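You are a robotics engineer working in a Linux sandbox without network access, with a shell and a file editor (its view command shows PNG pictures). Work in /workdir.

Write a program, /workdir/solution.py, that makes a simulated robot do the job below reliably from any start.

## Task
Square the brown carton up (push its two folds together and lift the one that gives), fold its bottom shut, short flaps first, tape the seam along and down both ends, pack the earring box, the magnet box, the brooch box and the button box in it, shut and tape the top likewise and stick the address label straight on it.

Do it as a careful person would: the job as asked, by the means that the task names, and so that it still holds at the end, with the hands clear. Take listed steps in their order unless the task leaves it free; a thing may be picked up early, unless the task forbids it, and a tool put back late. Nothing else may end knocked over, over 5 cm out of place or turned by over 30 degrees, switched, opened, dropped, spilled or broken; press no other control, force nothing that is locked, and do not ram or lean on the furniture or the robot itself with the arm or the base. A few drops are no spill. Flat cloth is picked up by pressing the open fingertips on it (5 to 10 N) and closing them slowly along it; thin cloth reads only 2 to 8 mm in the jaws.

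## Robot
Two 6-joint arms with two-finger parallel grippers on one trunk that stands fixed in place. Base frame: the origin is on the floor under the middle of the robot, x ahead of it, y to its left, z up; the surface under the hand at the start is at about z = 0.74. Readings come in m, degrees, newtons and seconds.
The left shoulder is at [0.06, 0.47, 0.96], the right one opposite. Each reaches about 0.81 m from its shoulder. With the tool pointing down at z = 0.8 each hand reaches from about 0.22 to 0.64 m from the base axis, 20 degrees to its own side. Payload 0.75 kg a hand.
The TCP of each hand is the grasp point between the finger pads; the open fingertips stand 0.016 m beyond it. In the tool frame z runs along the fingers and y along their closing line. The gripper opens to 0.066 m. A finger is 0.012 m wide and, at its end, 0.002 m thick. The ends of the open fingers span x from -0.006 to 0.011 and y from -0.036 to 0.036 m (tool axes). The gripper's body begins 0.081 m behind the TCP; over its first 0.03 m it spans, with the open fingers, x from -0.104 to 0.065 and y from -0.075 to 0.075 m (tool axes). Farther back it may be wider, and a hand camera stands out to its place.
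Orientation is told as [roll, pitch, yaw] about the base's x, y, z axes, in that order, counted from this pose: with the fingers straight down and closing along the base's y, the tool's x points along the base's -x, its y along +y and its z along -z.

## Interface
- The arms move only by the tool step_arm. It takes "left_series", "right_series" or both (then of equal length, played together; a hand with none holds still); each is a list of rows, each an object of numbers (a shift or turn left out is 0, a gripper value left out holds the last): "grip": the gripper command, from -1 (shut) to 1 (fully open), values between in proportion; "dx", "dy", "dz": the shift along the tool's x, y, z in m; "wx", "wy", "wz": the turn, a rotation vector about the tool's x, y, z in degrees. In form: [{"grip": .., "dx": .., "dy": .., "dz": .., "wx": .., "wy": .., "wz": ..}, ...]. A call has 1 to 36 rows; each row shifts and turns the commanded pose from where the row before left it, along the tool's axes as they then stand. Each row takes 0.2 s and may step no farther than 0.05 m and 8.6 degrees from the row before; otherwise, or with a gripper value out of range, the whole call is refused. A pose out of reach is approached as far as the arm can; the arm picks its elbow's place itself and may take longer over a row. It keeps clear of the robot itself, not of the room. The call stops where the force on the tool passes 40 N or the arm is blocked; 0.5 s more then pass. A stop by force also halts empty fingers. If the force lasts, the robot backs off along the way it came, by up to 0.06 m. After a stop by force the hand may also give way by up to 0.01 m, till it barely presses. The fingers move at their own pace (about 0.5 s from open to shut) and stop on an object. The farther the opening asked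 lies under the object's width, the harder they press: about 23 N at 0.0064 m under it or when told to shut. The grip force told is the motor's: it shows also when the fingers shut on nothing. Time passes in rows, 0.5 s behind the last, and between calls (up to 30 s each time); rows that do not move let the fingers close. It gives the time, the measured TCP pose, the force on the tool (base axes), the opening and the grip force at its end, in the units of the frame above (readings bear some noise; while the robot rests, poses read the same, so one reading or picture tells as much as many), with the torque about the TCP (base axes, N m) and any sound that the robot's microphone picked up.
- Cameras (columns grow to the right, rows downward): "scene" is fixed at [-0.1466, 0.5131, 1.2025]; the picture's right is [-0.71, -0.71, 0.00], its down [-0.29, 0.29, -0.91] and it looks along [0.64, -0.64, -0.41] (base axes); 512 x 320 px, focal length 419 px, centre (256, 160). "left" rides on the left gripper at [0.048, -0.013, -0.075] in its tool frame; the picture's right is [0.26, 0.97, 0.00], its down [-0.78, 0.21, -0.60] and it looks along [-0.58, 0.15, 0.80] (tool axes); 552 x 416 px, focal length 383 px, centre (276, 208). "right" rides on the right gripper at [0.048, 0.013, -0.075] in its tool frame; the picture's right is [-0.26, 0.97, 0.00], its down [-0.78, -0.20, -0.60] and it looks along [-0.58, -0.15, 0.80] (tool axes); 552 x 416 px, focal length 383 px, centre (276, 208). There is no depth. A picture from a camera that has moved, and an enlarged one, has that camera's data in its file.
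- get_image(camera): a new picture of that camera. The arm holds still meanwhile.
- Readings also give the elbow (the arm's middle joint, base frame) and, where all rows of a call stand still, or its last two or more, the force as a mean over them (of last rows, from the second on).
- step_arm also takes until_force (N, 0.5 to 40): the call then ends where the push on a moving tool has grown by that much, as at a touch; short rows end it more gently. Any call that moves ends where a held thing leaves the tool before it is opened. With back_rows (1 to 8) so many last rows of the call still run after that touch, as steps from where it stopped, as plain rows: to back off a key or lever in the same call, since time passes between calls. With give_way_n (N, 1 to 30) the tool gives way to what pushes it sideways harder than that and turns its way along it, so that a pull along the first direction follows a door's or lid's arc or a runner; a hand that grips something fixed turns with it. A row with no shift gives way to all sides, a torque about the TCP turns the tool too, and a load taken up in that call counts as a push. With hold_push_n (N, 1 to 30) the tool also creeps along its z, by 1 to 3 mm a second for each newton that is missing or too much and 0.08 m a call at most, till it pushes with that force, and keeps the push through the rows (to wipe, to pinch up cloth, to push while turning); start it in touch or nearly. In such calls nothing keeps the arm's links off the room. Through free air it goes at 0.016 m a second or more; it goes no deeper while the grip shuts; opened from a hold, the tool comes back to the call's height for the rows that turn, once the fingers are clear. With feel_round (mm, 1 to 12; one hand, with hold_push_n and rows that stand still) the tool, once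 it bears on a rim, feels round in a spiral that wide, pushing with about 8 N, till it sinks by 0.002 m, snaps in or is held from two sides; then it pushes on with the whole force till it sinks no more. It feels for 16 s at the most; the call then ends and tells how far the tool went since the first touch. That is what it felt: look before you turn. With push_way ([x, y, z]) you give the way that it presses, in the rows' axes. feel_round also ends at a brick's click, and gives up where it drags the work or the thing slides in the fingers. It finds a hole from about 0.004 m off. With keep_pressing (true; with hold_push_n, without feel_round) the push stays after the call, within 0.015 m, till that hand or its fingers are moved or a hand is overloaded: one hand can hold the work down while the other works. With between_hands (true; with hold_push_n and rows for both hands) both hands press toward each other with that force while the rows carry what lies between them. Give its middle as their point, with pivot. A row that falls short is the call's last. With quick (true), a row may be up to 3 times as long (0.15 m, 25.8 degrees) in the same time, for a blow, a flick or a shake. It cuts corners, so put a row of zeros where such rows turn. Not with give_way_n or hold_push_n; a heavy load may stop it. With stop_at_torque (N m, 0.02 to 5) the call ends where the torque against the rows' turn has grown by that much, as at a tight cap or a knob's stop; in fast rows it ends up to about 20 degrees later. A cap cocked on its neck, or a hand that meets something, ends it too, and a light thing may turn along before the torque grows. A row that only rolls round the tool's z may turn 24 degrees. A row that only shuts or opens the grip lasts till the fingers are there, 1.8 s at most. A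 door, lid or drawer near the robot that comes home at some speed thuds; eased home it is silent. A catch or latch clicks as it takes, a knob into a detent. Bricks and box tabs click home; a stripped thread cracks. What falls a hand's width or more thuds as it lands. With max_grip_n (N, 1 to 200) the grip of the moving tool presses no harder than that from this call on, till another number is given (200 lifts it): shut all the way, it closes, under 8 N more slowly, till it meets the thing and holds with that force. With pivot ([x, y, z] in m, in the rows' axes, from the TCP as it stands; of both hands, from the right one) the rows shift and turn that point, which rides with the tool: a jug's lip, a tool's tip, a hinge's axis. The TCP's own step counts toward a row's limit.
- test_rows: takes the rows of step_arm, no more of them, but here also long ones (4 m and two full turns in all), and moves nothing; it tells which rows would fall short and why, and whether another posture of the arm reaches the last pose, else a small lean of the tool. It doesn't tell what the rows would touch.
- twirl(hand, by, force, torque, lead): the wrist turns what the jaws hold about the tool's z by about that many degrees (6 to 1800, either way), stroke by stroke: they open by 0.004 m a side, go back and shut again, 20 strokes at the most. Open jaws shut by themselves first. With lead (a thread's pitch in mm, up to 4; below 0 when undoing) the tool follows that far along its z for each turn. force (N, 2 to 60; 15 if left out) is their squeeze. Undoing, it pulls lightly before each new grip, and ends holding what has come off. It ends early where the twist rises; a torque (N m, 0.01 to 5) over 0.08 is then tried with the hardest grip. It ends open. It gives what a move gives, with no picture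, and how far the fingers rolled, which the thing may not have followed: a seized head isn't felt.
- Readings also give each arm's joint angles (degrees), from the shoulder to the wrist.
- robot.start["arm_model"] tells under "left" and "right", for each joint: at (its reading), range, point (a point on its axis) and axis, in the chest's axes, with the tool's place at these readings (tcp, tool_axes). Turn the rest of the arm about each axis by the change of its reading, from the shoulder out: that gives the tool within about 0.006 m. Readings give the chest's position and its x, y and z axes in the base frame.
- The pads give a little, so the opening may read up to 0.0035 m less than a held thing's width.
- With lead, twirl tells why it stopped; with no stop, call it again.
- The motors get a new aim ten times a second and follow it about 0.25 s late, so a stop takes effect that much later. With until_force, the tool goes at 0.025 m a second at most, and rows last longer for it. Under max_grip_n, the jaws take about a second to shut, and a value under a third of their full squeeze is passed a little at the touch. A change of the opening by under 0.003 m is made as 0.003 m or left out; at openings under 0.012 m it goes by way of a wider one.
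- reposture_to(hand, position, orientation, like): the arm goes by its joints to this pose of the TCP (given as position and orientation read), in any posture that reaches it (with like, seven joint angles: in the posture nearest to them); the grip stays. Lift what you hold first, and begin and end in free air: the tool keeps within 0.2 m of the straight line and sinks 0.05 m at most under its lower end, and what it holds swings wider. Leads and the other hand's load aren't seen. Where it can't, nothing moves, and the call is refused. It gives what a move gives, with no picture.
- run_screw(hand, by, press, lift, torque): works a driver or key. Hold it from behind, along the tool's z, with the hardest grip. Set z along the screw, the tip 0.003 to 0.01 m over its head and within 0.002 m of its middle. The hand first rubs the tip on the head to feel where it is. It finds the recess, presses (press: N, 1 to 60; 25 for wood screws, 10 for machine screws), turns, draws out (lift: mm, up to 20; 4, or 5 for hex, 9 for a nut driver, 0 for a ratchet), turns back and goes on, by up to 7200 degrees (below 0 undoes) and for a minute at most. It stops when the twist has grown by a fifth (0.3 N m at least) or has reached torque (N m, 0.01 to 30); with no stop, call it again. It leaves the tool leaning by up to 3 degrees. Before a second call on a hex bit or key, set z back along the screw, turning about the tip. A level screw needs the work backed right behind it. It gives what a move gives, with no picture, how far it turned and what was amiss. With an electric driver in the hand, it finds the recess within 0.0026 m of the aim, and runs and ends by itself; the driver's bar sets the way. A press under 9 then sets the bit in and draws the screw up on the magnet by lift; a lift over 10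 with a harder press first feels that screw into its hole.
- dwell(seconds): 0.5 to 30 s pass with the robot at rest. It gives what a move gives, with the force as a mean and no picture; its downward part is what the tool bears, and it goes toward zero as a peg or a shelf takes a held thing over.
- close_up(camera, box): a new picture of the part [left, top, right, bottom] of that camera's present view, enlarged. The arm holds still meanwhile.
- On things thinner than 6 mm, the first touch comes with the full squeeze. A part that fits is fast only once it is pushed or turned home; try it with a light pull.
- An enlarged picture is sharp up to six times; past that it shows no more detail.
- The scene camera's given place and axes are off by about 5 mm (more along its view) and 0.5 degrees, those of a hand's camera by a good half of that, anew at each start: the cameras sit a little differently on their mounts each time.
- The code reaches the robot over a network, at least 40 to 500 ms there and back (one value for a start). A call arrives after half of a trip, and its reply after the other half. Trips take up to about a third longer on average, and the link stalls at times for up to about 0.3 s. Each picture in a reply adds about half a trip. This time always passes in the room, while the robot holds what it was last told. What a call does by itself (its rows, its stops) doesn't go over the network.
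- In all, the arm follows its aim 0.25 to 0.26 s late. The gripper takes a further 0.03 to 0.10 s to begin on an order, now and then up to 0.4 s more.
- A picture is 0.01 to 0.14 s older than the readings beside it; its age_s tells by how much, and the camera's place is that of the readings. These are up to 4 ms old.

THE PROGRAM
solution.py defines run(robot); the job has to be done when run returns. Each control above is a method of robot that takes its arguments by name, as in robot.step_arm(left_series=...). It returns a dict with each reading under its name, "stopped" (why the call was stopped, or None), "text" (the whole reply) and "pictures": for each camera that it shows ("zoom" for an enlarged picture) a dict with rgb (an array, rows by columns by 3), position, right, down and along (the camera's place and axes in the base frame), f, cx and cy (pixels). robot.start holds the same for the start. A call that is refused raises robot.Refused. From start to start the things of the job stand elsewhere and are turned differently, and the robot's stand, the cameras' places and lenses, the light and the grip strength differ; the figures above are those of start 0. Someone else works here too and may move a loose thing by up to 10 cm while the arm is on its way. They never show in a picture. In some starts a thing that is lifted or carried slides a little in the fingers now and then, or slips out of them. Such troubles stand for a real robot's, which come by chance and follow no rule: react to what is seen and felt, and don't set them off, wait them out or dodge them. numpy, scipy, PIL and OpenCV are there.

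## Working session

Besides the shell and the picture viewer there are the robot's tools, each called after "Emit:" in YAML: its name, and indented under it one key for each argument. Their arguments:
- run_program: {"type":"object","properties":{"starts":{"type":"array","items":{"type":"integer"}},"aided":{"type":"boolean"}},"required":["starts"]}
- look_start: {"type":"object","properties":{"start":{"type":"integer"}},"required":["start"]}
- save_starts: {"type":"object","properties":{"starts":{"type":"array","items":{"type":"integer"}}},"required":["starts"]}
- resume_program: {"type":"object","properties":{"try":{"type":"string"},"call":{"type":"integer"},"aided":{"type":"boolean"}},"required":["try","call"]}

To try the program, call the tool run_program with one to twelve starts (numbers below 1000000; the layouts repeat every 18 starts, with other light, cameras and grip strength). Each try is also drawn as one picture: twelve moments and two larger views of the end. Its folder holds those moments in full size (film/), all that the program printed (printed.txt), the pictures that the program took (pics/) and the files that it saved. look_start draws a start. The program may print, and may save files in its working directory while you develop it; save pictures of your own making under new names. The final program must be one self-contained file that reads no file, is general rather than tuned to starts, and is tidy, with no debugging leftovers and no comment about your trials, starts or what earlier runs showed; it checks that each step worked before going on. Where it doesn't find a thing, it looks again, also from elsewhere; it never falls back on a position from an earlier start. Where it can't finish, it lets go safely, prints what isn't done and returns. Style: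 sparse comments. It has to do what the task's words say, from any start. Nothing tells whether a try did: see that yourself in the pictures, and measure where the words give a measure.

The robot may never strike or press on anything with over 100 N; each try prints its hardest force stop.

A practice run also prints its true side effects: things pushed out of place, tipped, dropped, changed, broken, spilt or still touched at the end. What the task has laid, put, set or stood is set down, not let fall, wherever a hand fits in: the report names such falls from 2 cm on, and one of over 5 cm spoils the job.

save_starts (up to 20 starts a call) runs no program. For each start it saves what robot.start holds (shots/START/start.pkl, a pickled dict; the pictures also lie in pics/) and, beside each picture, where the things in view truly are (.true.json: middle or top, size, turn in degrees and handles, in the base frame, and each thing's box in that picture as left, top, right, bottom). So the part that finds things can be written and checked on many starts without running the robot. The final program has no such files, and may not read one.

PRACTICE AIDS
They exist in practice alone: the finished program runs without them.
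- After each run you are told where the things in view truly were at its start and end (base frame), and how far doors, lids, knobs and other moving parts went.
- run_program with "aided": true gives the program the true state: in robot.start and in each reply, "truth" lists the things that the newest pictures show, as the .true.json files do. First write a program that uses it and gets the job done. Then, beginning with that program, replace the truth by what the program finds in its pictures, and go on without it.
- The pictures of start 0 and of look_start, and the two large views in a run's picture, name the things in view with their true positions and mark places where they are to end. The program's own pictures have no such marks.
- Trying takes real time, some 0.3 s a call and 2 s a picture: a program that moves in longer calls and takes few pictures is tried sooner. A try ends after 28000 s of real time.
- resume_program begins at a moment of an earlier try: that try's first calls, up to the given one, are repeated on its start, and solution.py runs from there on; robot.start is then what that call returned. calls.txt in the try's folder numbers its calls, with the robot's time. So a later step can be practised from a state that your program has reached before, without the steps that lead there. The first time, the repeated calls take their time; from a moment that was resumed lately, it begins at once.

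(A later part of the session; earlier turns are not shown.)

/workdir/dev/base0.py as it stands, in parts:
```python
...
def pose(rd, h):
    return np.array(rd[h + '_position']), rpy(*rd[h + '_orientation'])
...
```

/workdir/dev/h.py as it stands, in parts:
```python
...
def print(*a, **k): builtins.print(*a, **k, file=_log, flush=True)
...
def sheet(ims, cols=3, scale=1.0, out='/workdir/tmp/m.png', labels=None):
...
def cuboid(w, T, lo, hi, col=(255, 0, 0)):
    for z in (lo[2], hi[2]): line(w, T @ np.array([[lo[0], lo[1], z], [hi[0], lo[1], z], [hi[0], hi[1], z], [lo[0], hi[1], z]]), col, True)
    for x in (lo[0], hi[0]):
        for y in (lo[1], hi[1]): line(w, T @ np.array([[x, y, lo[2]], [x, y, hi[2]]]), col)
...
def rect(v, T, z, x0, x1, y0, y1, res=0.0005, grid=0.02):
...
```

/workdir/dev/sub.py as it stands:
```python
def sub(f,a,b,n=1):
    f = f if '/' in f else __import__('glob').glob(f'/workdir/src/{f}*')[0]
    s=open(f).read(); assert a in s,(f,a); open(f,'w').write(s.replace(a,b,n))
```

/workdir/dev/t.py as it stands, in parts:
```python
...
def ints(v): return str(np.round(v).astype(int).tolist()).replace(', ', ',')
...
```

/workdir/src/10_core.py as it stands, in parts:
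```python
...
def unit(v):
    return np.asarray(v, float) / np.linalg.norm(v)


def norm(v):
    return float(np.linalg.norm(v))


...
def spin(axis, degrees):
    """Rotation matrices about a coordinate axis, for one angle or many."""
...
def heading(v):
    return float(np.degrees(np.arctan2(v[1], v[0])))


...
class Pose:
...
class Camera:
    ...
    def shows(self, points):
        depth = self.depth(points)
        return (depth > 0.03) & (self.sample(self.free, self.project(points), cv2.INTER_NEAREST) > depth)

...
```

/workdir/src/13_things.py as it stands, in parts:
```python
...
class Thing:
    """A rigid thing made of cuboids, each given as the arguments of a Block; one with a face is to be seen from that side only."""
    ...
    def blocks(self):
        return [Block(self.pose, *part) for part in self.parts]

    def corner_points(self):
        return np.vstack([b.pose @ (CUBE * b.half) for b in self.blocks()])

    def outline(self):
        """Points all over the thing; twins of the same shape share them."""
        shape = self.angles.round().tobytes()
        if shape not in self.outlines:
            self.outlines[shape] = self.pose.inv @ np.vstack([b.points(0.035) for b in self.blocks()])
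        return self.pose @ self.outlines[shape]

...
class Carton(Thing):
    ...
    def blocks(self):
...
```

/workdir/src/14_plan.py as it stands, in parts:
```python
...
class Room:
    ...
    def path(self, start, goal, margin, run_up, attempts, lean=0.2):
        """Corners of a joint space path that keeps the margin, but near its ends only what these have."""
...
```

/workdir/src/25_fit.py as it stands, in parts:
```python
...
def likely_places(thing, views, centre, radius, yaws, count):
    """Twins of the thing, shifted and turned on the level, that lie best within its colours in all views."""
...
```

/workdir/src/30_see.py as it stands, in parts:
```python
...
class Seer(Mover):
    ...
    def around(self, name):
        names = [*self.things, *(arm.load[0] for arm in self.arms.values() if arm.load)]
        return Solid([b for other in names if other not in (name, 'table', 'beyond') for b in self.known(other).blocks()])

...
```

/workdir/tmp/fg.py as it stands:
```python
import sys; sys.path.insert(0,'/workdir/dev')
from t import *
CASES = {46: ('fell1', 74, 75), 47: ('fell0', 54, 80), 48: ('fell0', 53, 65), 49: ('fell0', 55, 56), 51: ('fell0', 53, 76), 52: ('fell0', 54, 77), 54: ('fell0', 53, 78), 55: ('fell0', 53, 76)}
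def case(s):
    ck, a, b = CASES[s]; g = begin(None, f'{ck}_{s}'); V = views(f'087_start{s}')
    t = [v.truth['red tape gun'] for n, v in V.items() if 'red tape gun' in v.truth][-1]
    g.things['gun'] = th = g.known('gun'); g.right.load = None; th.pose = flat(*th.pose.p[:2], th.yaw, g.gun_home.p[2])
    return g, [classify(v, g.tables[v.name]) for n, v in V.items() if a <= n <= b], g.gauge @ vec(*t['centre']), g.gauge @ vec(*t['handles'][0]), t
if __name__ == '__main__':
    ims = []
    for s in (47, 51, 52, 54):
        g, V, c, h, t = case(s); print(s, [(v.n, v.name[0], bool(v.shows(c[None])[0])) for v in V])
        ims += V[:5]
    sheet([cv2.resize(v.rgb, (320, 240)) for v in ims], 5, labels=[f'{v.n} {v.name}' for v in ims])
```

```bash
cd /workdir && cat > tmp/fg2.py <<'EOF'
import sys; sys.path.insert(0,'/workdir/tmp')
from fg import *
def shapes(gun):
    twins = [gun.at(Pose(gun.pose.p, spin(1, -pitch) @ spin(0, roll))) for roll, pitch in ((0, 0), (180, 0), (-90, 21.5), (90, 6.6))]
    return [twin.at(twin.pose + Z * (TABLE - twin.corner_points()[:, 2].min())) for twin in twins]
ims=[]
for s in (46,47,48,49,51,52,54,55):
    g, V, c, h, t = case(s); gun = g.things['gun']; t0=time.time()
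    V = V[:6]
    G = [(k, p) for k, sh in enumerate(shapes(gun)) for p in likely_places(sh, V, gun.pose.p, 0.25, np.arange(0, 360, 10), 2)]
    F = [(k, Fit(p, V, g.around('gun'), (0.02,0.02,0.01,10,10,12))) for k, p in G]
    F.sort(key=lambda f: -f[1].score)
    print(s, len(V), 'true', ints(c*1000), 'tilt', t['tilt'], f'{time.time()-t0:.0f}s')
    for k, f in F[:3]:
        print('    shape', k, f'score {f.score:.0f} agree {f.agreement:.2f} blur {f.blur*1000:.1f} err', ints((f.thing.pose.p - c)*1000), 'handle err', ints((f.thing.pose @ vec(-0.088,-0.018,0) - h)*1000), 'z', ints(f.thing.pose.R[:,2]*100))
    f = F[0][1]
    for v in sorted(V, key=lambda v: -v.shows(f.thing.outline()).mean() * v.f / norm(v.pose.p - c))[:2]:
        w = up(v, 1)
        for b in f.thing.blocks()[:4]: cuboid(w, b.pose, -b.half, b.half, (0,255,0))
        ims.append(cv2.resize(w.rgb, (400, 300)))
sheet(ims, 4)
EOF
python3 tmp/fg2.py
```

```text
46 2 true [660,-314,771] tilt 0 1s
    shape 0 score 48 agree 0.83 blur 2.8 err [-1,0,2] handle err [-3,5,2] z [1,0,100]
    shape 0 score 36 agree 0.85 blur 8.4 err [17,13,2] handle err [61,51,3] z [0,2,100]
    shape 1 score 27 agree 0.79 blur 2.9 err [4,2,1] handle err [19,14,1] z [-1,0,-100]
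47 6 true [642,-415,774] tilt 176 1s
    shape 3 score -11 agree 0.29 blur inf err [-207,214,16] handle err [-239,291,-9] z [-61,76,24]
    shape 2 score -24 agree 0.05 blur inf err [-216,210,10] handle err [-281,313,4] z [94,-33,-6]
    shape 3 score -27 agree 0.17 blur inf err [-247,223,15] handle err [-366,322,-9] z [-95,-32,-5]
48 6 true [552,-496,787] tilt 90 1s
    shape 2 score 70 agree 0.67 blur 2.3 err [-1,2,0] handle err [-3,6,4] z [-100,-5,0]
    shape 2 score 66 agree 0.65 blur 2.3 err [-1,2,0] handle err [-3,6,4] z [-100,-5,0]
    shape 0 score -16 agree 0.34 blur inf err [18,14,-14] handle err [12,18,-7] z [-5,-12,99]
49 2 true [625,-352,769] tilt 0 1s
    shape 0 score 55 agree 0.89 blur 3.6 err [0,0,0] handle err [-1,5,-1] z [1,0,100]
    shape 1 score 16 agree 0.58 blur 3.7 err [-4,-2,2] handle err [-9,2,3] z [0,-2,-100]
    shape 2 score -3 agree 0.36 blur inf err [-3,-5,6] handle err [-6,-1,5] z [-93,-36,9]
51 6 true [617,-382,794] tilt 90 1s
    shape 1 score -67 agree 0.15 blur inf err [-59,161,-31] handle err [-117,134,-10] z [-3,-5,-100]
    shape 0 score -82 agree 0.10 blur inf err [40,122,-26] handle err [-89,117,11] z [22,12,97]
    shape 3 score -83 agree 0.13 blur inf err [-48,113,1] handle err [-84,105,-28] z [90,44,3]
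52 6 true [605,-338,788] tilt 90 1s
    shape 2 score 118 agree 0.76 blur 1.8 err [0,0,0] handle err [-3,5,1] z [-69,-72,1]
    shape 0 score 15 agree 0.44 blur inf err [16,16,-17] handle err [4,10,-5] z [-24,-24,94]
    shape 0 score 13 agree 0.44 blur inf err [17,17,-18] handle err [5,11,-6] z [-24,-24,94]
54 6 true [505,-552,785] tilt 90 1s
    shape 2 score 63 agree 0.61 blur 2.1 err [-7,0,-3] handle err [-8,5,0] z [-98,20,0]
    shape 3 score 16 agree 0.47 blur inf err [0,1,-7] handle err [7,7,-12] z [98,-15,12]
    shape 1 score -30 agree 0.24 blur inf err [-22,-83,4] handle err [8,95,16] z [-15,-10,-98]
55 6 true [507,-291,777] tilt 174 1s
    shape 2 score -58 agree 0.09 blur inf err [-39,142,1] handle err [-24,155,12] z [-85,-53,5]
    shape 1 score -65 agree 0.11 blur inf err [-50,161,-12] handle err [-45,170,12] z [1,-16,-99]
    shape 1 score -69 agree 0.09 blur inf err [-53,215,-10] handle err [-62,218,6] z [-4,-7,-100]
```

View /workdir/tmp/m.png

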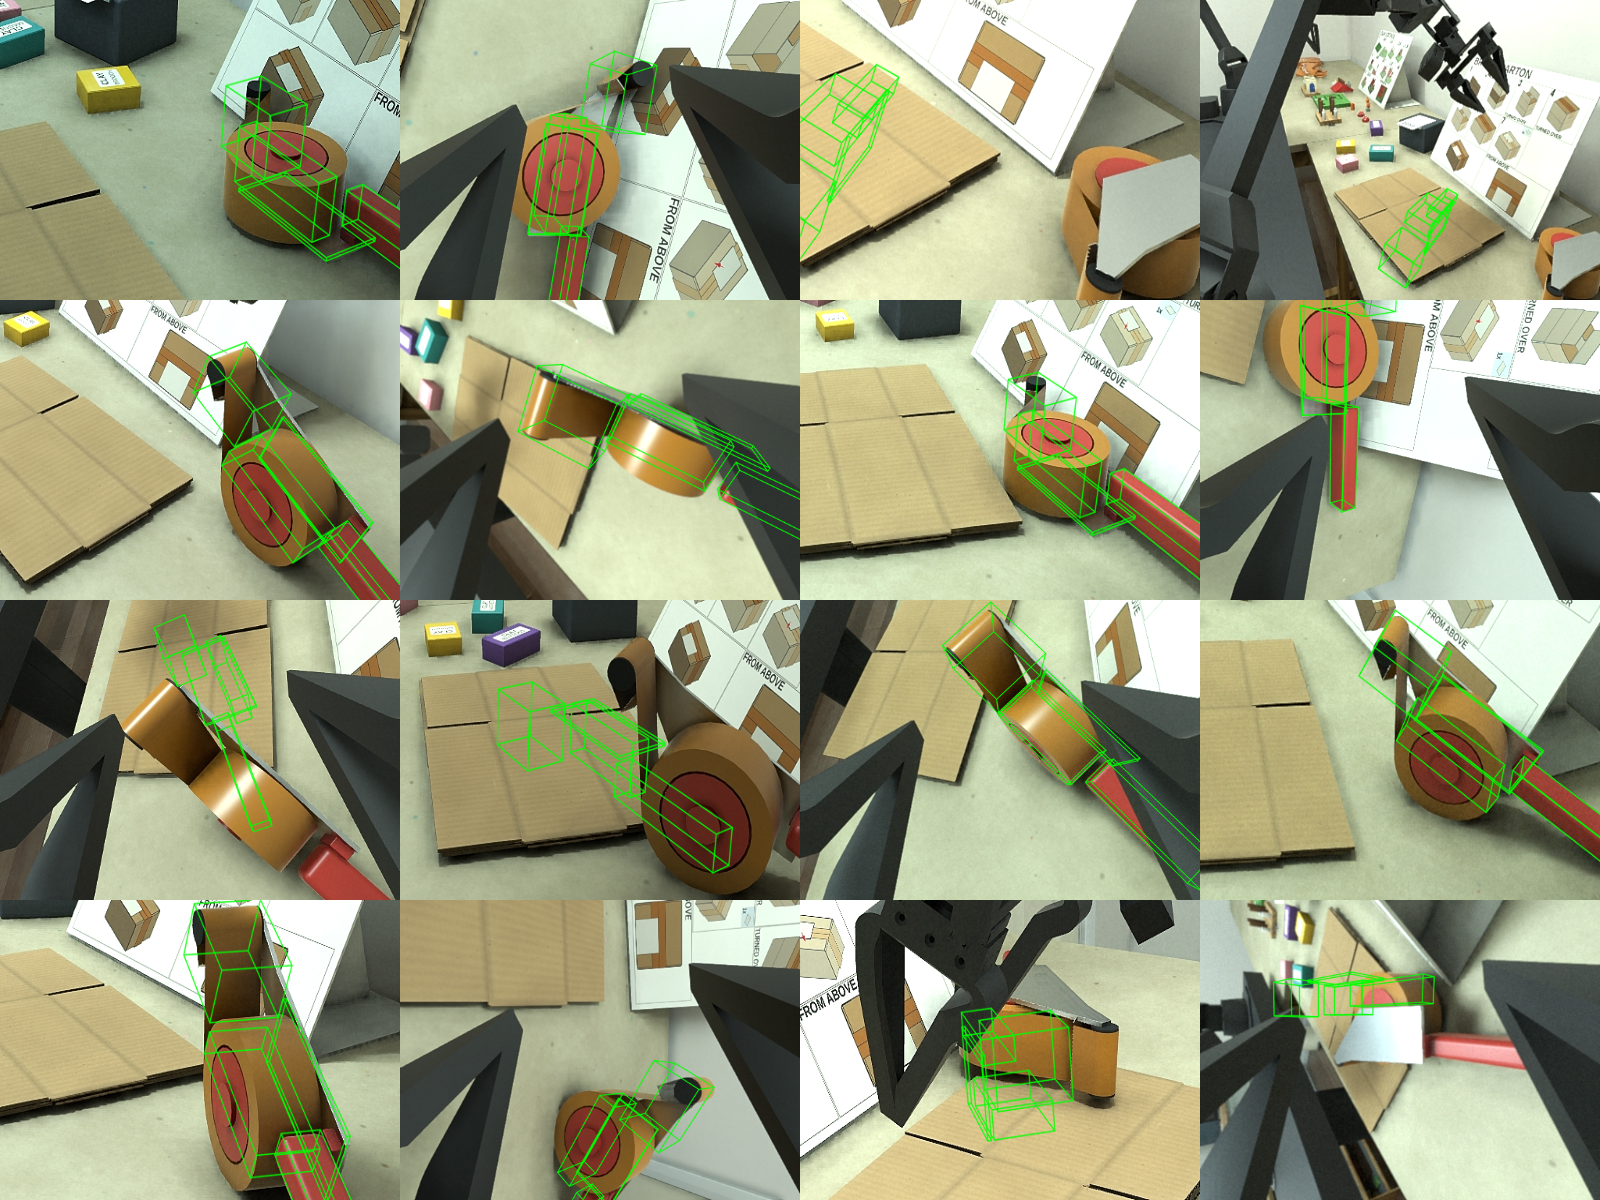

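```bash
cd /workdir && cat > tmp/fg3.py <<'EOF'
import sys; sys.path.insert(0,'/workdir/tmp')
from fg import *
ims=[]
for s in (47,55):
    g, V, c, h, t = case(s); print(s, t)
    d = c - h; yaw = heading(d) + 8.5; 
    T = Pose(c, spin(2, yaw) @ spin(0, 180))
    W = sorted(V, key=lambda v: -v.shows(Thing(T, GUN).outline()).mean() * unit(v.pose.p - c)[2])[:3]
    for v in W: ims.append(rect(v, T, -0.027, -0.17, 0.17, -0.08, 0.08, res=0.0005))
sheet([ims[k] for k in (0,3,1,4,2,5)], 2)
EOF
python3 tmp/fg3.py
```

```text
47 {'name': 'red tape gun', 'centre': [0.644, -0.417, 0.767], 'size': [0.307, 0.125, 0.058], 'yaw': 180.0, 'tilt': 176, 'foot_top_z': [0.727, 0.808], 'handles': [[0.737, -0.435, 0.761]], 'n': 90}
55 {'name': 'red tape gun', 'centre': [0.511, -0.288, 0.774], 'size': [0.307, 0.125, 0.058], 'yaw': 121.0, 'tilt': 174, 'foot_top_z': [0.726, 0.821], 'handles': [[0.544, -0.377, 0.763]], 'n': 84}
```

View /workdir/tmp/m.png

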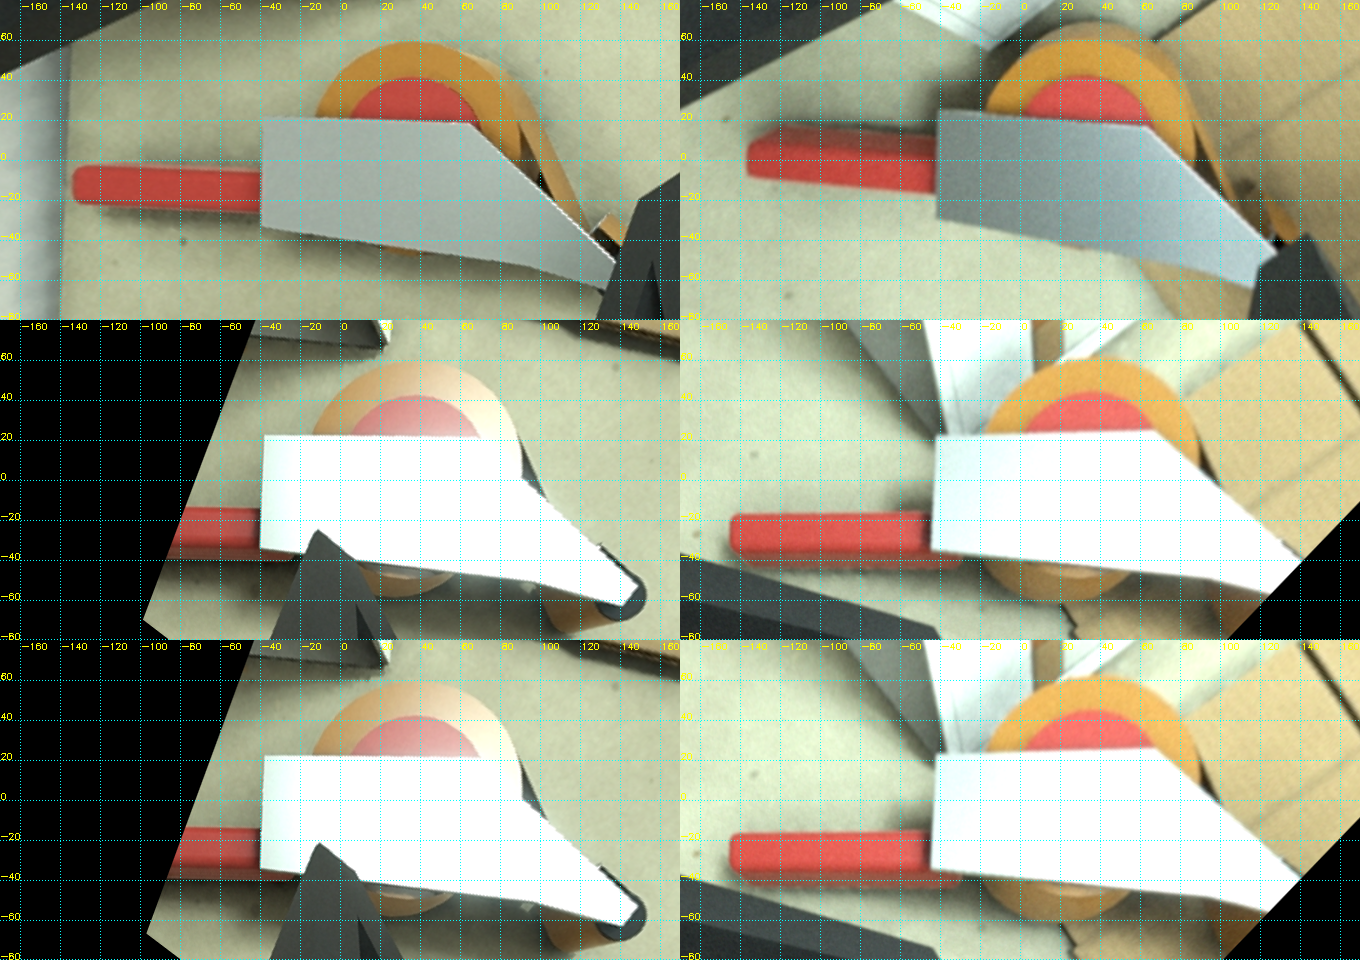

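```bash
cd /workdir && export PYTHONPATH=dev && python3 - <<'EOF'
from sub import sub
sub('25', "votes = np.tanh(votes / max(len(views) / 3, 1.5)) / len(points)", "votes = np.tanh(votes / max(len(views) / 3, 1.5)) / len(points) * (0.3 if tint == 'orange' else 1)")
EOF
sed -i 's/V = V\[:6\]/V = V[:int(sys.argv[1])]/; s/F\[:3\]/F[:2]/' tmp/fg2.py; python3 tmp/fg2.py 4;  python3 tmp/fg2.py 8
```

```text
Traceback (most recent call last):
  File "/workdir/tmp/fg2.py", line 2, in <module>
    from fg import *
  File "/workdir/tmp/fg.py", line 2, in <module>
    from t import *
  File "/workdir/dev/t.py", line 2, in <module>
    from h import *
  File "/workdir/dev/h.py", line 8, in <module>
    exec(compile(_src, 'm.py', 'exec'), m.__dict__)
    ~~~~^^^^^^^^^^^^^^^^^^^^^^^^^^^^^^^^^^^^^^^^^^^
  File "m.py", line 7, in <module>
    import cv2
ModuleNotFoundError: No module named 'cv2'
Traceback (most recent call last):
  File "/workdir/tmp/fg2.py", line 2, in <module>
    from fg import *
  File "/workdir/tmp/fg.py", line 2, in <module>
    from t import *
  File "/workdir/dev/t.py", line 2, in <module>
    from h import *
  File "/workdir/dev/h.py", line 8, in <module>
    exec(compile(_src, 'm.py', 'exec'), m.__dict__)
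    ~~~~^^^^^^^^^^^^^^^^^^^^^^^^^^^^^^^^^^^^^^^^^^^
  File "m.py", line 7, in <module>
    import cv2
ModuleNotFoundError: No module named 'cv2'
```

```bash
cd /workdir && grep -c "0.3 if tint" src/25_fit.py; python3 tmp/fg2.py 4;  python3 tmp/fg2.py 8
```

```text
1
46 2 true [660,-314,771] tilt 0 1s
    shape 0 score 48 agree 0.83 blur 2.8 err [-1,0,2] handle err [-3,5,2] z [1,0,100]
    shape 2 score -2 agree 0.34 blur inf err [-34,3,34] handle err [3,140,-7] z [53,-84,-8]
47 4 true [642,-415,774] tilt 176 1s
    shape 3 score -4 agree 0.34 blur inf err [-201,204,14] handle err [-229,276,-11] z [-57,80,20]
    shape 2 score -10 agree 0.35 blur inf err [-173,158,14] handle err [-177,187,13] z [13,-91,39]
48 4 true [552,-496,787] tilt 90 1s
    shape 2 score 49 agree 0.65 blur 2.8 err [0,3,-1] handle err [-1,7,1] z [-100,-6,0]
    shape 2 score 42 agree 0.62 blur 2.8 err [0,2,0] handle err [-2,7,3] z [-100,-5,0]
49 2 true [625,-352,769] tilt 0 0s
    shape 0 score 55 agree 0.89 blur 3.8 err [0,0,0] handle err [-1,5,-1] z [1,0,100]
    shape 0 score 55 agree 0.89 blur 3.6 err [0,0,0] handle err [-1,5,-1] z [1,0,100]
51 4 true [617,-382,794] tilt 90 1s
    shape 3 score -21 agree 0.32 blur inf err [-34,149,-8] handle err [-107,121,-5] z [100,-1,-4]
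    shape 2 score -24 agree 0.18 blur inf err [-23,-15,3] handle err [-80,133,0] z [98,-15,10]
52 4 true [605,-338,788] tilt 90 1s
    shape 2 score 76 agree 0.78 blur 2.2 err [0,0,0] handle err [-2,5,1] z [-69,-73,2]
    shape 0 score 18 agree 0.48 blur inf err [15,15,-16] handle err [2,8,-2] z [-23,-22,95]
54 4 true [505,-552,785] tilt 90 1s
    shape 2 score 36 agree 0.59 blur 2.2 err [-6,2,-3] handle err [-7,7,0] z [-98,21,1]
    shape 3 score -6 agree 0.34 blur inf err [6,20,7] handle err [9,28,-2] z [93,-26,26]
55 4 true [507,-291,777] tilt 174 1s
    shape 2 score -15 agree 0.26 blur inf err [-44,101,4] handle err [1,148,-6] z [-46,-88,8]
    shape 0 score -19 agree 0.31 blur inf err [-51,111,10] handle err [-13,149,-1] z [2,-37,93]
46 2 true [660,-314,771] tilt 0 1s
    shape 0 score 48 agree 0.83 blur 2.8 err [-1,0,2] handle err [-3,5,2] z [1,0,100]
    shape 2 score -2 agree 0.34 blur inf err [-34,3,34] handle err [3,140,-7] z [53,-84,-8]
47 8 true [642,-415,774] tilt 176 1s
    shape 1 score 94 agree 0.73 blur 2.7 err [0,-1,0] handle err [-5,-1,0] z [-5,1,-100]
    shape 3 score -6 agree 0.35 blur inf err [-205,212,14] handle err [-236,287,-12] z [-59,77,23]
48 8 true [552,-496,787] tilt 90 1s
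    shape 2 score 93 agree 0.68 blur 2.2 err [-1,1,1] handle err [-3,6,4] z [-100,-5,0]
    shape 2 score 91 agree 0.67 blur 2.2 err [-1,1,1] handle err [-3,6,4] z [-100,-5,0]
49 2 true [625,-352,769] tilt 0 1s
    shape 0 score 55 agree 0.89 blur 3.8 err [0,0,0] handle err [-1,5,-1] z [1,0,100]
    shape 0 score 55 agree 0.89 blur 3.6 err [0,0,0] handle err [-1,5,-1] z [1,0,100]
51 8 true [617,-382,794] tilt 90 1s
    shape 2 score -56 agree 0.13 blur inf err [-50,-24,-2] handle err [-96,123,4] z [96,-29,-4]
    shape 2 score -59 agree 0.11 blur inf err [-25,-28,-1] handle err [-50,104,-16] z [86,-44,28]
52 8 true [605,-338,788] tilt 90 1s
    shape 2 score 151 agree 0.76 blur 1.5 err [0,0,0] handle err [-2,5,2] z [-69,-72,2]
    shape 0 score 20 agree 0.44 blur inf err [16,16,-17] handle err [4,11,-5] z [-25,-25,94]
54 8 true [505,-552,785] tilt 90 1s
    shape 2 score 103 agree 0.67 blur 1.6 err [-6,1,-4] handle err [-5,5,-4] z [-98,19,-1]
    shape 2 score 81 agree 0.64 blur 6.5 err [-43,-76,-3] handle err [22,89,5] z [78,-39,48]
55 8 true [507,-291,777] tilt 174 2s
    shape 2 score -55 agree 0.15 blur inf err [-27,101,4] handle err [9,137,-10] z [-64,-75,-16]
    shape 2 score -71 agree 0.15 blur inf err [-55,213,9] handle err [-88,389,-6] z [98,6,19]
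```

```bash
cd /workdir && sed -n 175,340p src/40_job.py; cat dev/sub.py; sed -n 150,200p dev/h.py; ls ck | grep -E "fell|lying" | tr '\n' ' '; cat solution.py
```

```text
        def way(*choices):
            ways = {hand: list(tips(arm, *choices)) for hand, arm in self.arms.items()}
            return {hand: [poses[0] + 0.03 * Z] + poses + [poses[-1] + 0.03 * Z] for hand, poses in ways.items()}

        options = [(abs(lean - 42) / 60 + (apart - 0.04) * 10, side, lean, apart)
                   for side, lean, apart in product((1, -1), (42, 34, 50), (0.04, 0.055))]
        ways = way(*self.reach('carton', way, options, 'fold the long flaps', gap,
                               instead=lambda: {'carton': self.carton.folded(0, to)}))
        self.along(ways, np.s_[1:13], step=0.01, rest=1)
        self.call('dwell', seconds=4)
        self.along(ways, np.s_[13:], step=0.012, rest=1)
        self.things['carton'] = self.carton.folded(0, to - face * 40)
        self.observe('carton', angles=self.carton.upper_index[::2])

    def shut(self, places):
        for most in (160, 166, 172):
            if self.carton.upper[1::2].min() < 82:
                if self.carton.upper[::2].max() > 15:
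                    self.long_flaps(-60)
                self.bring(self.carton.roll, places, near=0.03)
                self.short_flaps(most)
            if self.carton.upper[1::2].min() > 82:
                if self.carton.upper[::2].min() < -12:
                    self.long_flaps(35)
                self.long_flaps(90)
                if self.carton.upper[::2].min() > 30:
                    return
        raise Trouble('the flaps do not fold')

    # ------------------------------------------------------------ boxes

    @staticmethod
    def box_way(get_box, hand):
        def way(turned, askew, tilt, sway, off):
            box = get_box()
            pose = (box.pose @ Pose(0 * Z, spin(2, turned)) @ Pose((off, 0, max(box.size[2] - 0.008, 0.022)), spin(2, askew))
                    @ Pose(0 * Z, spin(0, sway) @ spin(1, -tilt) @ DOWN))
            return {hand: [pose - 0.04 * pose.R[:, 2] + 0.02 * Z, pose, pose + 0.04 * Z]}
        return way

    @staticmethod
    def box_grips(box, packing=False):
        length = box.size[0]
        ways = product(range(0, 360, 90 if length < 0.055 else 180), *(((0,), (22, 26), (0,), (0,)) if packing else
                       ((0, 15, -15), (22, 10, 0, 35, -15, 46, -30, -42), (0, 13, -13), (0, length / 2 - 0.017, 0.017 - length / 2))))
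        return [(abs(tilt - 22) / 300 + abs(sway) / 60 + abs(askew) / 60 + 0.12 * bool(off), turned, askew, tilt, sway, off)
                for turned, askew, tilt, sway, off in ways]

    def can_take(self, box, hand, packing=False, least=0.1):
        instead = {box.name: box} | ({'carton': self.open_carton()} if packing else {})
        return self.choose(self.box_way(lambda: box, hand), self.box_grips(box, packing), 0.066, [box.name, 'table', 'beyond'], instead,
                           enough=0, least=least)

    def take_box(self, name, hand, packing=False):
        way = self.box_way(lambda: self.things[name], hand)
        for attempt in range(4):
            grip = self.reach(name, way, self.box_grips(self.things[name], packing), f'pick the {name} up', 0.066, ['table', 'beyond'])
            (_, on, above), box = way(*grip)[hand], self.things[name]
            self.move(**{hand: on}, step=0.012, rest=1)
            if abs(self.grip(hand, 0, rest=4, max_grip_n=14) - box.size[1]) < 0.006:
                self.hold(hand, name, box)
                self.move(**{hand: above}, step=0.015, rest=1)
                if self.holds(hand):
                    return
            self.let_go(hand, 0.066)
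            self.move(**{hand: above}, step=0.015, rest=1)
            self.observe(name)
        raise Trouble(f'the {name} cannot be picked up')

    def holds(self, hand):
        return self.arms[hand].gap > 0.012

    def let_go(self, hand, gap):
        arm = self.arms[hand]
        if arm.load:
            self.things[arm.load[0]] = self.known(arm.load[0])
        arm.load, arm.held, arm.weight = None, np.zeros((0, 4)), 0.0
        self.grip(hand, gap, rest=2)

    def box_grip(self, hand):
        """The tool in the frame of the box it holds, that frame turned so that x runs across the jaws."""
        grip = self.arms[hand].load[1].pose.inv
        return Pose(0 * Z, spin(2, -90 * round((heading(grip.R[:, 1]) - 90) / 90))) @ grip

    def set_down(self, hand, places, instead=None):
        """Sets the held box down at one of the places (cost, x, y), if possible so that the left hand can take it up well."""
        self.check_grip(self.arms[hand].load[0])
        name, box = self.arms[hand].load
        others = [t for other, t in {**self.things, **(instead or {})}.items() if other not in ('table', 'beyond')]
        solid = Solid([b for t in others for b in t.blocks()]
                      + [Block(t.pose, (-0.014, -0.047, 0), (0.014, 0.047, 0.02)) for t in others if isinstance(t, Box)])
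        outline, grip = box.at(Pose(0 * Z)).blocks()[0].points(0.015), self.box_grip(hand)

        def way(x, y, yaw, ready):
            place = flat(x, y, yaw)
            points, poses = place @ outline, [place @ grip + Z * up for up in (0.05, 0.0005)]
            if (points[:, 0].min() > self.edge and points[:, 1].max() < 0.355 and solid.distance(points).min() > 0.008
                    and (not ready or self.can_take(box.at(place), 'left', hand == 'left', 0.35))):
                return {hand: poses}

        options = [(cost + 0.03 * (yaw % 90 > 0) + 0.2 * (norm(self.known(name).pose.p[:2] - (x, y)) < 0.02) + 0.4 * (not ready), x, y, yaw, ready)
                   for cost, x, y in places for yaw, ready in product(range(0, 360, 30), (True, False))]
        above, on = way(*self.enter(way, options, f'put the {name} aside', None, ['table', 'beyond'], instead, enough=0.3))[hand]
        self.settle(hand)
        self.move(**{hand: on}, step=0.01, rest=2)
        self.let_go(hand, 0.066)
        self.move(**{hand: above}, step=0.015, rest=1)
        self.observe(name)

    def put_by(self, hand):
        """The right hand puts its box within the left one's reach, the left hand out of the carton's way."""
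        if hand == 'right':
            self.set_down(hand, [(np.hypot(x - 0.34, y - 0.02) * 3, x, y)
                                 for x, y in product(np.arange(0.29, 0.48, 0.02), np.arange(-0.08, 0.12, 0.02))])
        else:
            self.set_down(hand, [((0.33 - y) * 3 + abs(x - self.edge) * 0.3, x, y)
                                 for x, y in product(self.edge + np.arange(0.027, 0.3, 0.015), np.arange(0.2, 0.331, 0.016))],
                          {'later': self.open_carton()})

    def park(self, name):
        box = self.things[name]
        for hand in ('right', 'left')[bool(self.can_take(box, 'left') or not self.can_take(box, 'right')):]:
            self.take_box(name, hand)
            self.put_by(hand)

    def pack(self, name):
        """Sets the box on the lower of two stacks, which stand in the middle to leave the short flaps room."""
        if not self.can_take(self.things[name], 'left', packing=True):
            self.park(name)
        self.take_box(name, 'left', packing=True)
        length, width, height = self.left.load[1].size
        side, under = min(self.stacks.items(), key=lambda stack: stack[1])

        def way():
            floor = self.carton.lid - Z * (2 * Carton.LID - Carton.BOARD - under)
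            place = floor @ Pose(Y * side * (Carton.WIDE / 2 - length / 2 - 0.003), spin(2, side * 90))
            inward = floor.R[:, 1] * -side
            return {'left': [place @ self.box_grip('left') + inward * a + Z * up for a, up in
                             ((0.012, 0.16 - under), (0.012, 0.1 - under), (0.006, 0.07 - under), (0, 0.03), (0, -0.002))]}

        self.reach('carton', way, [(0,)], f'pack the {name}', touch=[*BOXES, 'table'])
        self.check_grip(name)
        self.enter(way, [(0,)], f'pack the {name}', touch=[*BOXES, 'carton', 'table'])
        poses = way()['left']
        self.move(left=poses[1:], step=0.01, rest=2)
        self.let_go('left', width + 0.008)
        self.move(left=[poses[-1] + 0.03 * Z] + poses[-3::-1], step=0.015, rest=1)
        if self.find_box(name):
            self.stacks[side] += height

    def find_box(self, name):
        """Strikes the box off if it is in the carton, and tells so; else finds it outside."""
        if self.carton.roll != -180 or not self.contains(name):
            self.observe(name)
            if (np.abs(self.carton.lid.inv @ self.things[name].pose.p + Carton.LID * Z) > (0.09, 0.06, Carton.LID)).any():
                return False
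        return bool(self.things.pop(name))
def sub(f,a,b,n=1):
    f = f if '/' in f else __import__('glob').glob(f'/workdir/src/{f}*')[0]
    s=open(f).read(); assert a in s,(f,a); open(f,'w').write(s.replace(a,b,n))
    def call(s, name, **k):
        s.n += 1
        for a in s.arms.values(): a.read_q = a.q - a.offset; a.read = a.forward(a.read_q)
        return dict(s.reading, stopped=None, text='', pictures={n: s.start0['pictures'][k.get('camera', 'scene')] for n in ('left', 'right', 'scene', 'zoom')})
    Rig.call = call
    _rep = Rig.reposture
    def mark(s, name, **k):
        if 'LAYOUT' in os.environ: pickle.dump(s, open(f"/workdir/ck/dry_{name.rsplit('_', 1)[0]}_{os.environ['LAYOUT']}.pkl", 'wb'))
    def show(*a): pass
    def state(*a): pass
def why(g, hand, poses, gap=None, touch=(), instead=None, beside=()):
    a = g.arms[hand]; out = []
    for q in a.postures(poses[0]):
        qs = a.track(poses, q); c, r = a.body(qs, each(gap, hand)); worst = []
        for name, t in {**g.things, **(instead or {})}.items():
            if not t: continue
            d = Solid(t.blocks()).distance(c.reshape(-1, 3)).reshape(len(c), -1) - r
            if name in touch: d = d[:, :27]
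            worst.append((round(d.min() * 1000), name, int(d.min(0).argmin()), f'{d.min(1).argmin()}/{len(qs)}'))
        o = g.arms[HANDS[1 - HANDS.index(hand)]]
        for k, oq in enumerate(beside): d = between((c, r), o.body(oq)) - 0.01; worst.append((round(d.min() * 1000), 'arm', int(d.min(0).argmin()), k))
        k = int(np.argmin([a.margin(x) for x in qs]))
        out.append(f'm {a.margin(qs):.0f} {np.round(qs[k]).astype(int)} q5 {np.abs(qs[:, 4]).min():.0f} {min(worst)}')
    return ' | '.join(out)
def short(o): return re.sub(r'<bound method Job.(\w+) of [^>]*>>', r'\1', short_(o))
def short_(o): return re.sub(r'np.(?:float|int)64\(([^)]*)\)', r'\1', re.sub(r'(\.\d{3})\d+', r'\1', str(o)))
_enter = Mover.enter
def enter_(s, way, options, what, gap=None, touch=(), instead=None, beside=(), **k):
    t0 = time.process_time(); keep = Mover.choose; got = []
    def choose(*a, **kk):
        r = keep(*a, **kk); Mover.choose = keep
        if r:
            sc = {h[0]: (round(s.arms[h].margin(qs)), round(1000 * Room(s, h, touch, instead, beside).clearance(qs, each(gap, h)).min())) for h, qs in r[1].items()}
            print(f'#{s.n} {what}:', short(r[0]), str(sc).replace("'", ''), f'{time.process_time() - t0:.0f}s')
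        else:
            shown = 0
            for o in sorted(options, key=lambda o: o[0]):
                w = way(*o[1:])
                if w and shown < 3:
                    shown += 1
                    for h, p in w.items(): print('  WHY', what, short(o), h, why(s, h, p, gap, touch, instead, beside))
        return r
    Mover.choose = choose
    return _enter(s, way, options, what, gap, touch, instead, beside, **k)
Mover.enter = enter_
_path = Room.path
def path_(s, a, b, margin, u, n, *more):
    r = _path(s, a, b, margin, u, n, *more); c = s.clearance(np.array([a, b])) * 1000
    if (r is None and u) or (r and c.min() < -6): print(f'   path {s.arm.name} {margin} {"FAILED" if r is None else len(r)} ends {c.round()}')
    return r
Room.path = path_
fell0_46.pkl fell0_47.pkl fell0_48.pkl fell0_49.pkl fell0_50.pkl fell0_51.pkl fell0_52.pkl fell0_53.pkl fell0_54.pkl fell0_55.pkl fell1_46.pkl fell1_50.pkl lying_46.pkl lying_47.pkl lying_48.pkl lying_49.pkl lying_50.pkl lying_51.pkl lying_52.pkl lying_54.pkl lying_55.pkl import sys; sys.path.insert(0, '/workdir/dev')
from t import *
def run(robot):
    g = begin(robot); g.explore(); rng = np.random.default_rng(int(tag_of()))
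    for k in range(3):
        if not g.succeeds(g.take_gun): break
        let_fall(g, rng); mark(g, f'fell{k}_{tag_of()}')
        g.succeeds(g.find_load, 'right'); c, t = gun_truth(g, 'fell')
        if t['tilt'] > 5 or norm(c - g.known('gun').pose.p) > 0.02:
            aim, seen = Thing(Pose(c), [((-0.12, -0.12, -0.03), (0.12, 0.12, 0.03))]), []
            for j in range(3): seen += g.glance(aim, 0.05, g.look_at(aim, seen) + ['scene'] * (j == 0))
            mark(g, f'lying_{tag_of()}'); break
        if not g.choose(lambda a: {'right': [g.things['gun'].pose @ Pose((-0.05, -0.017, -0.005), spin(2, a) @ spin(1, -45) @ spin(2, 180) @ DOWN)]}, [(0, 0), (0, 12), (0, -12)], 0.055, ['gun', 'table']):
            print('NO GRIP'); mark(g, f'lying_{tag_of()}'); break
```

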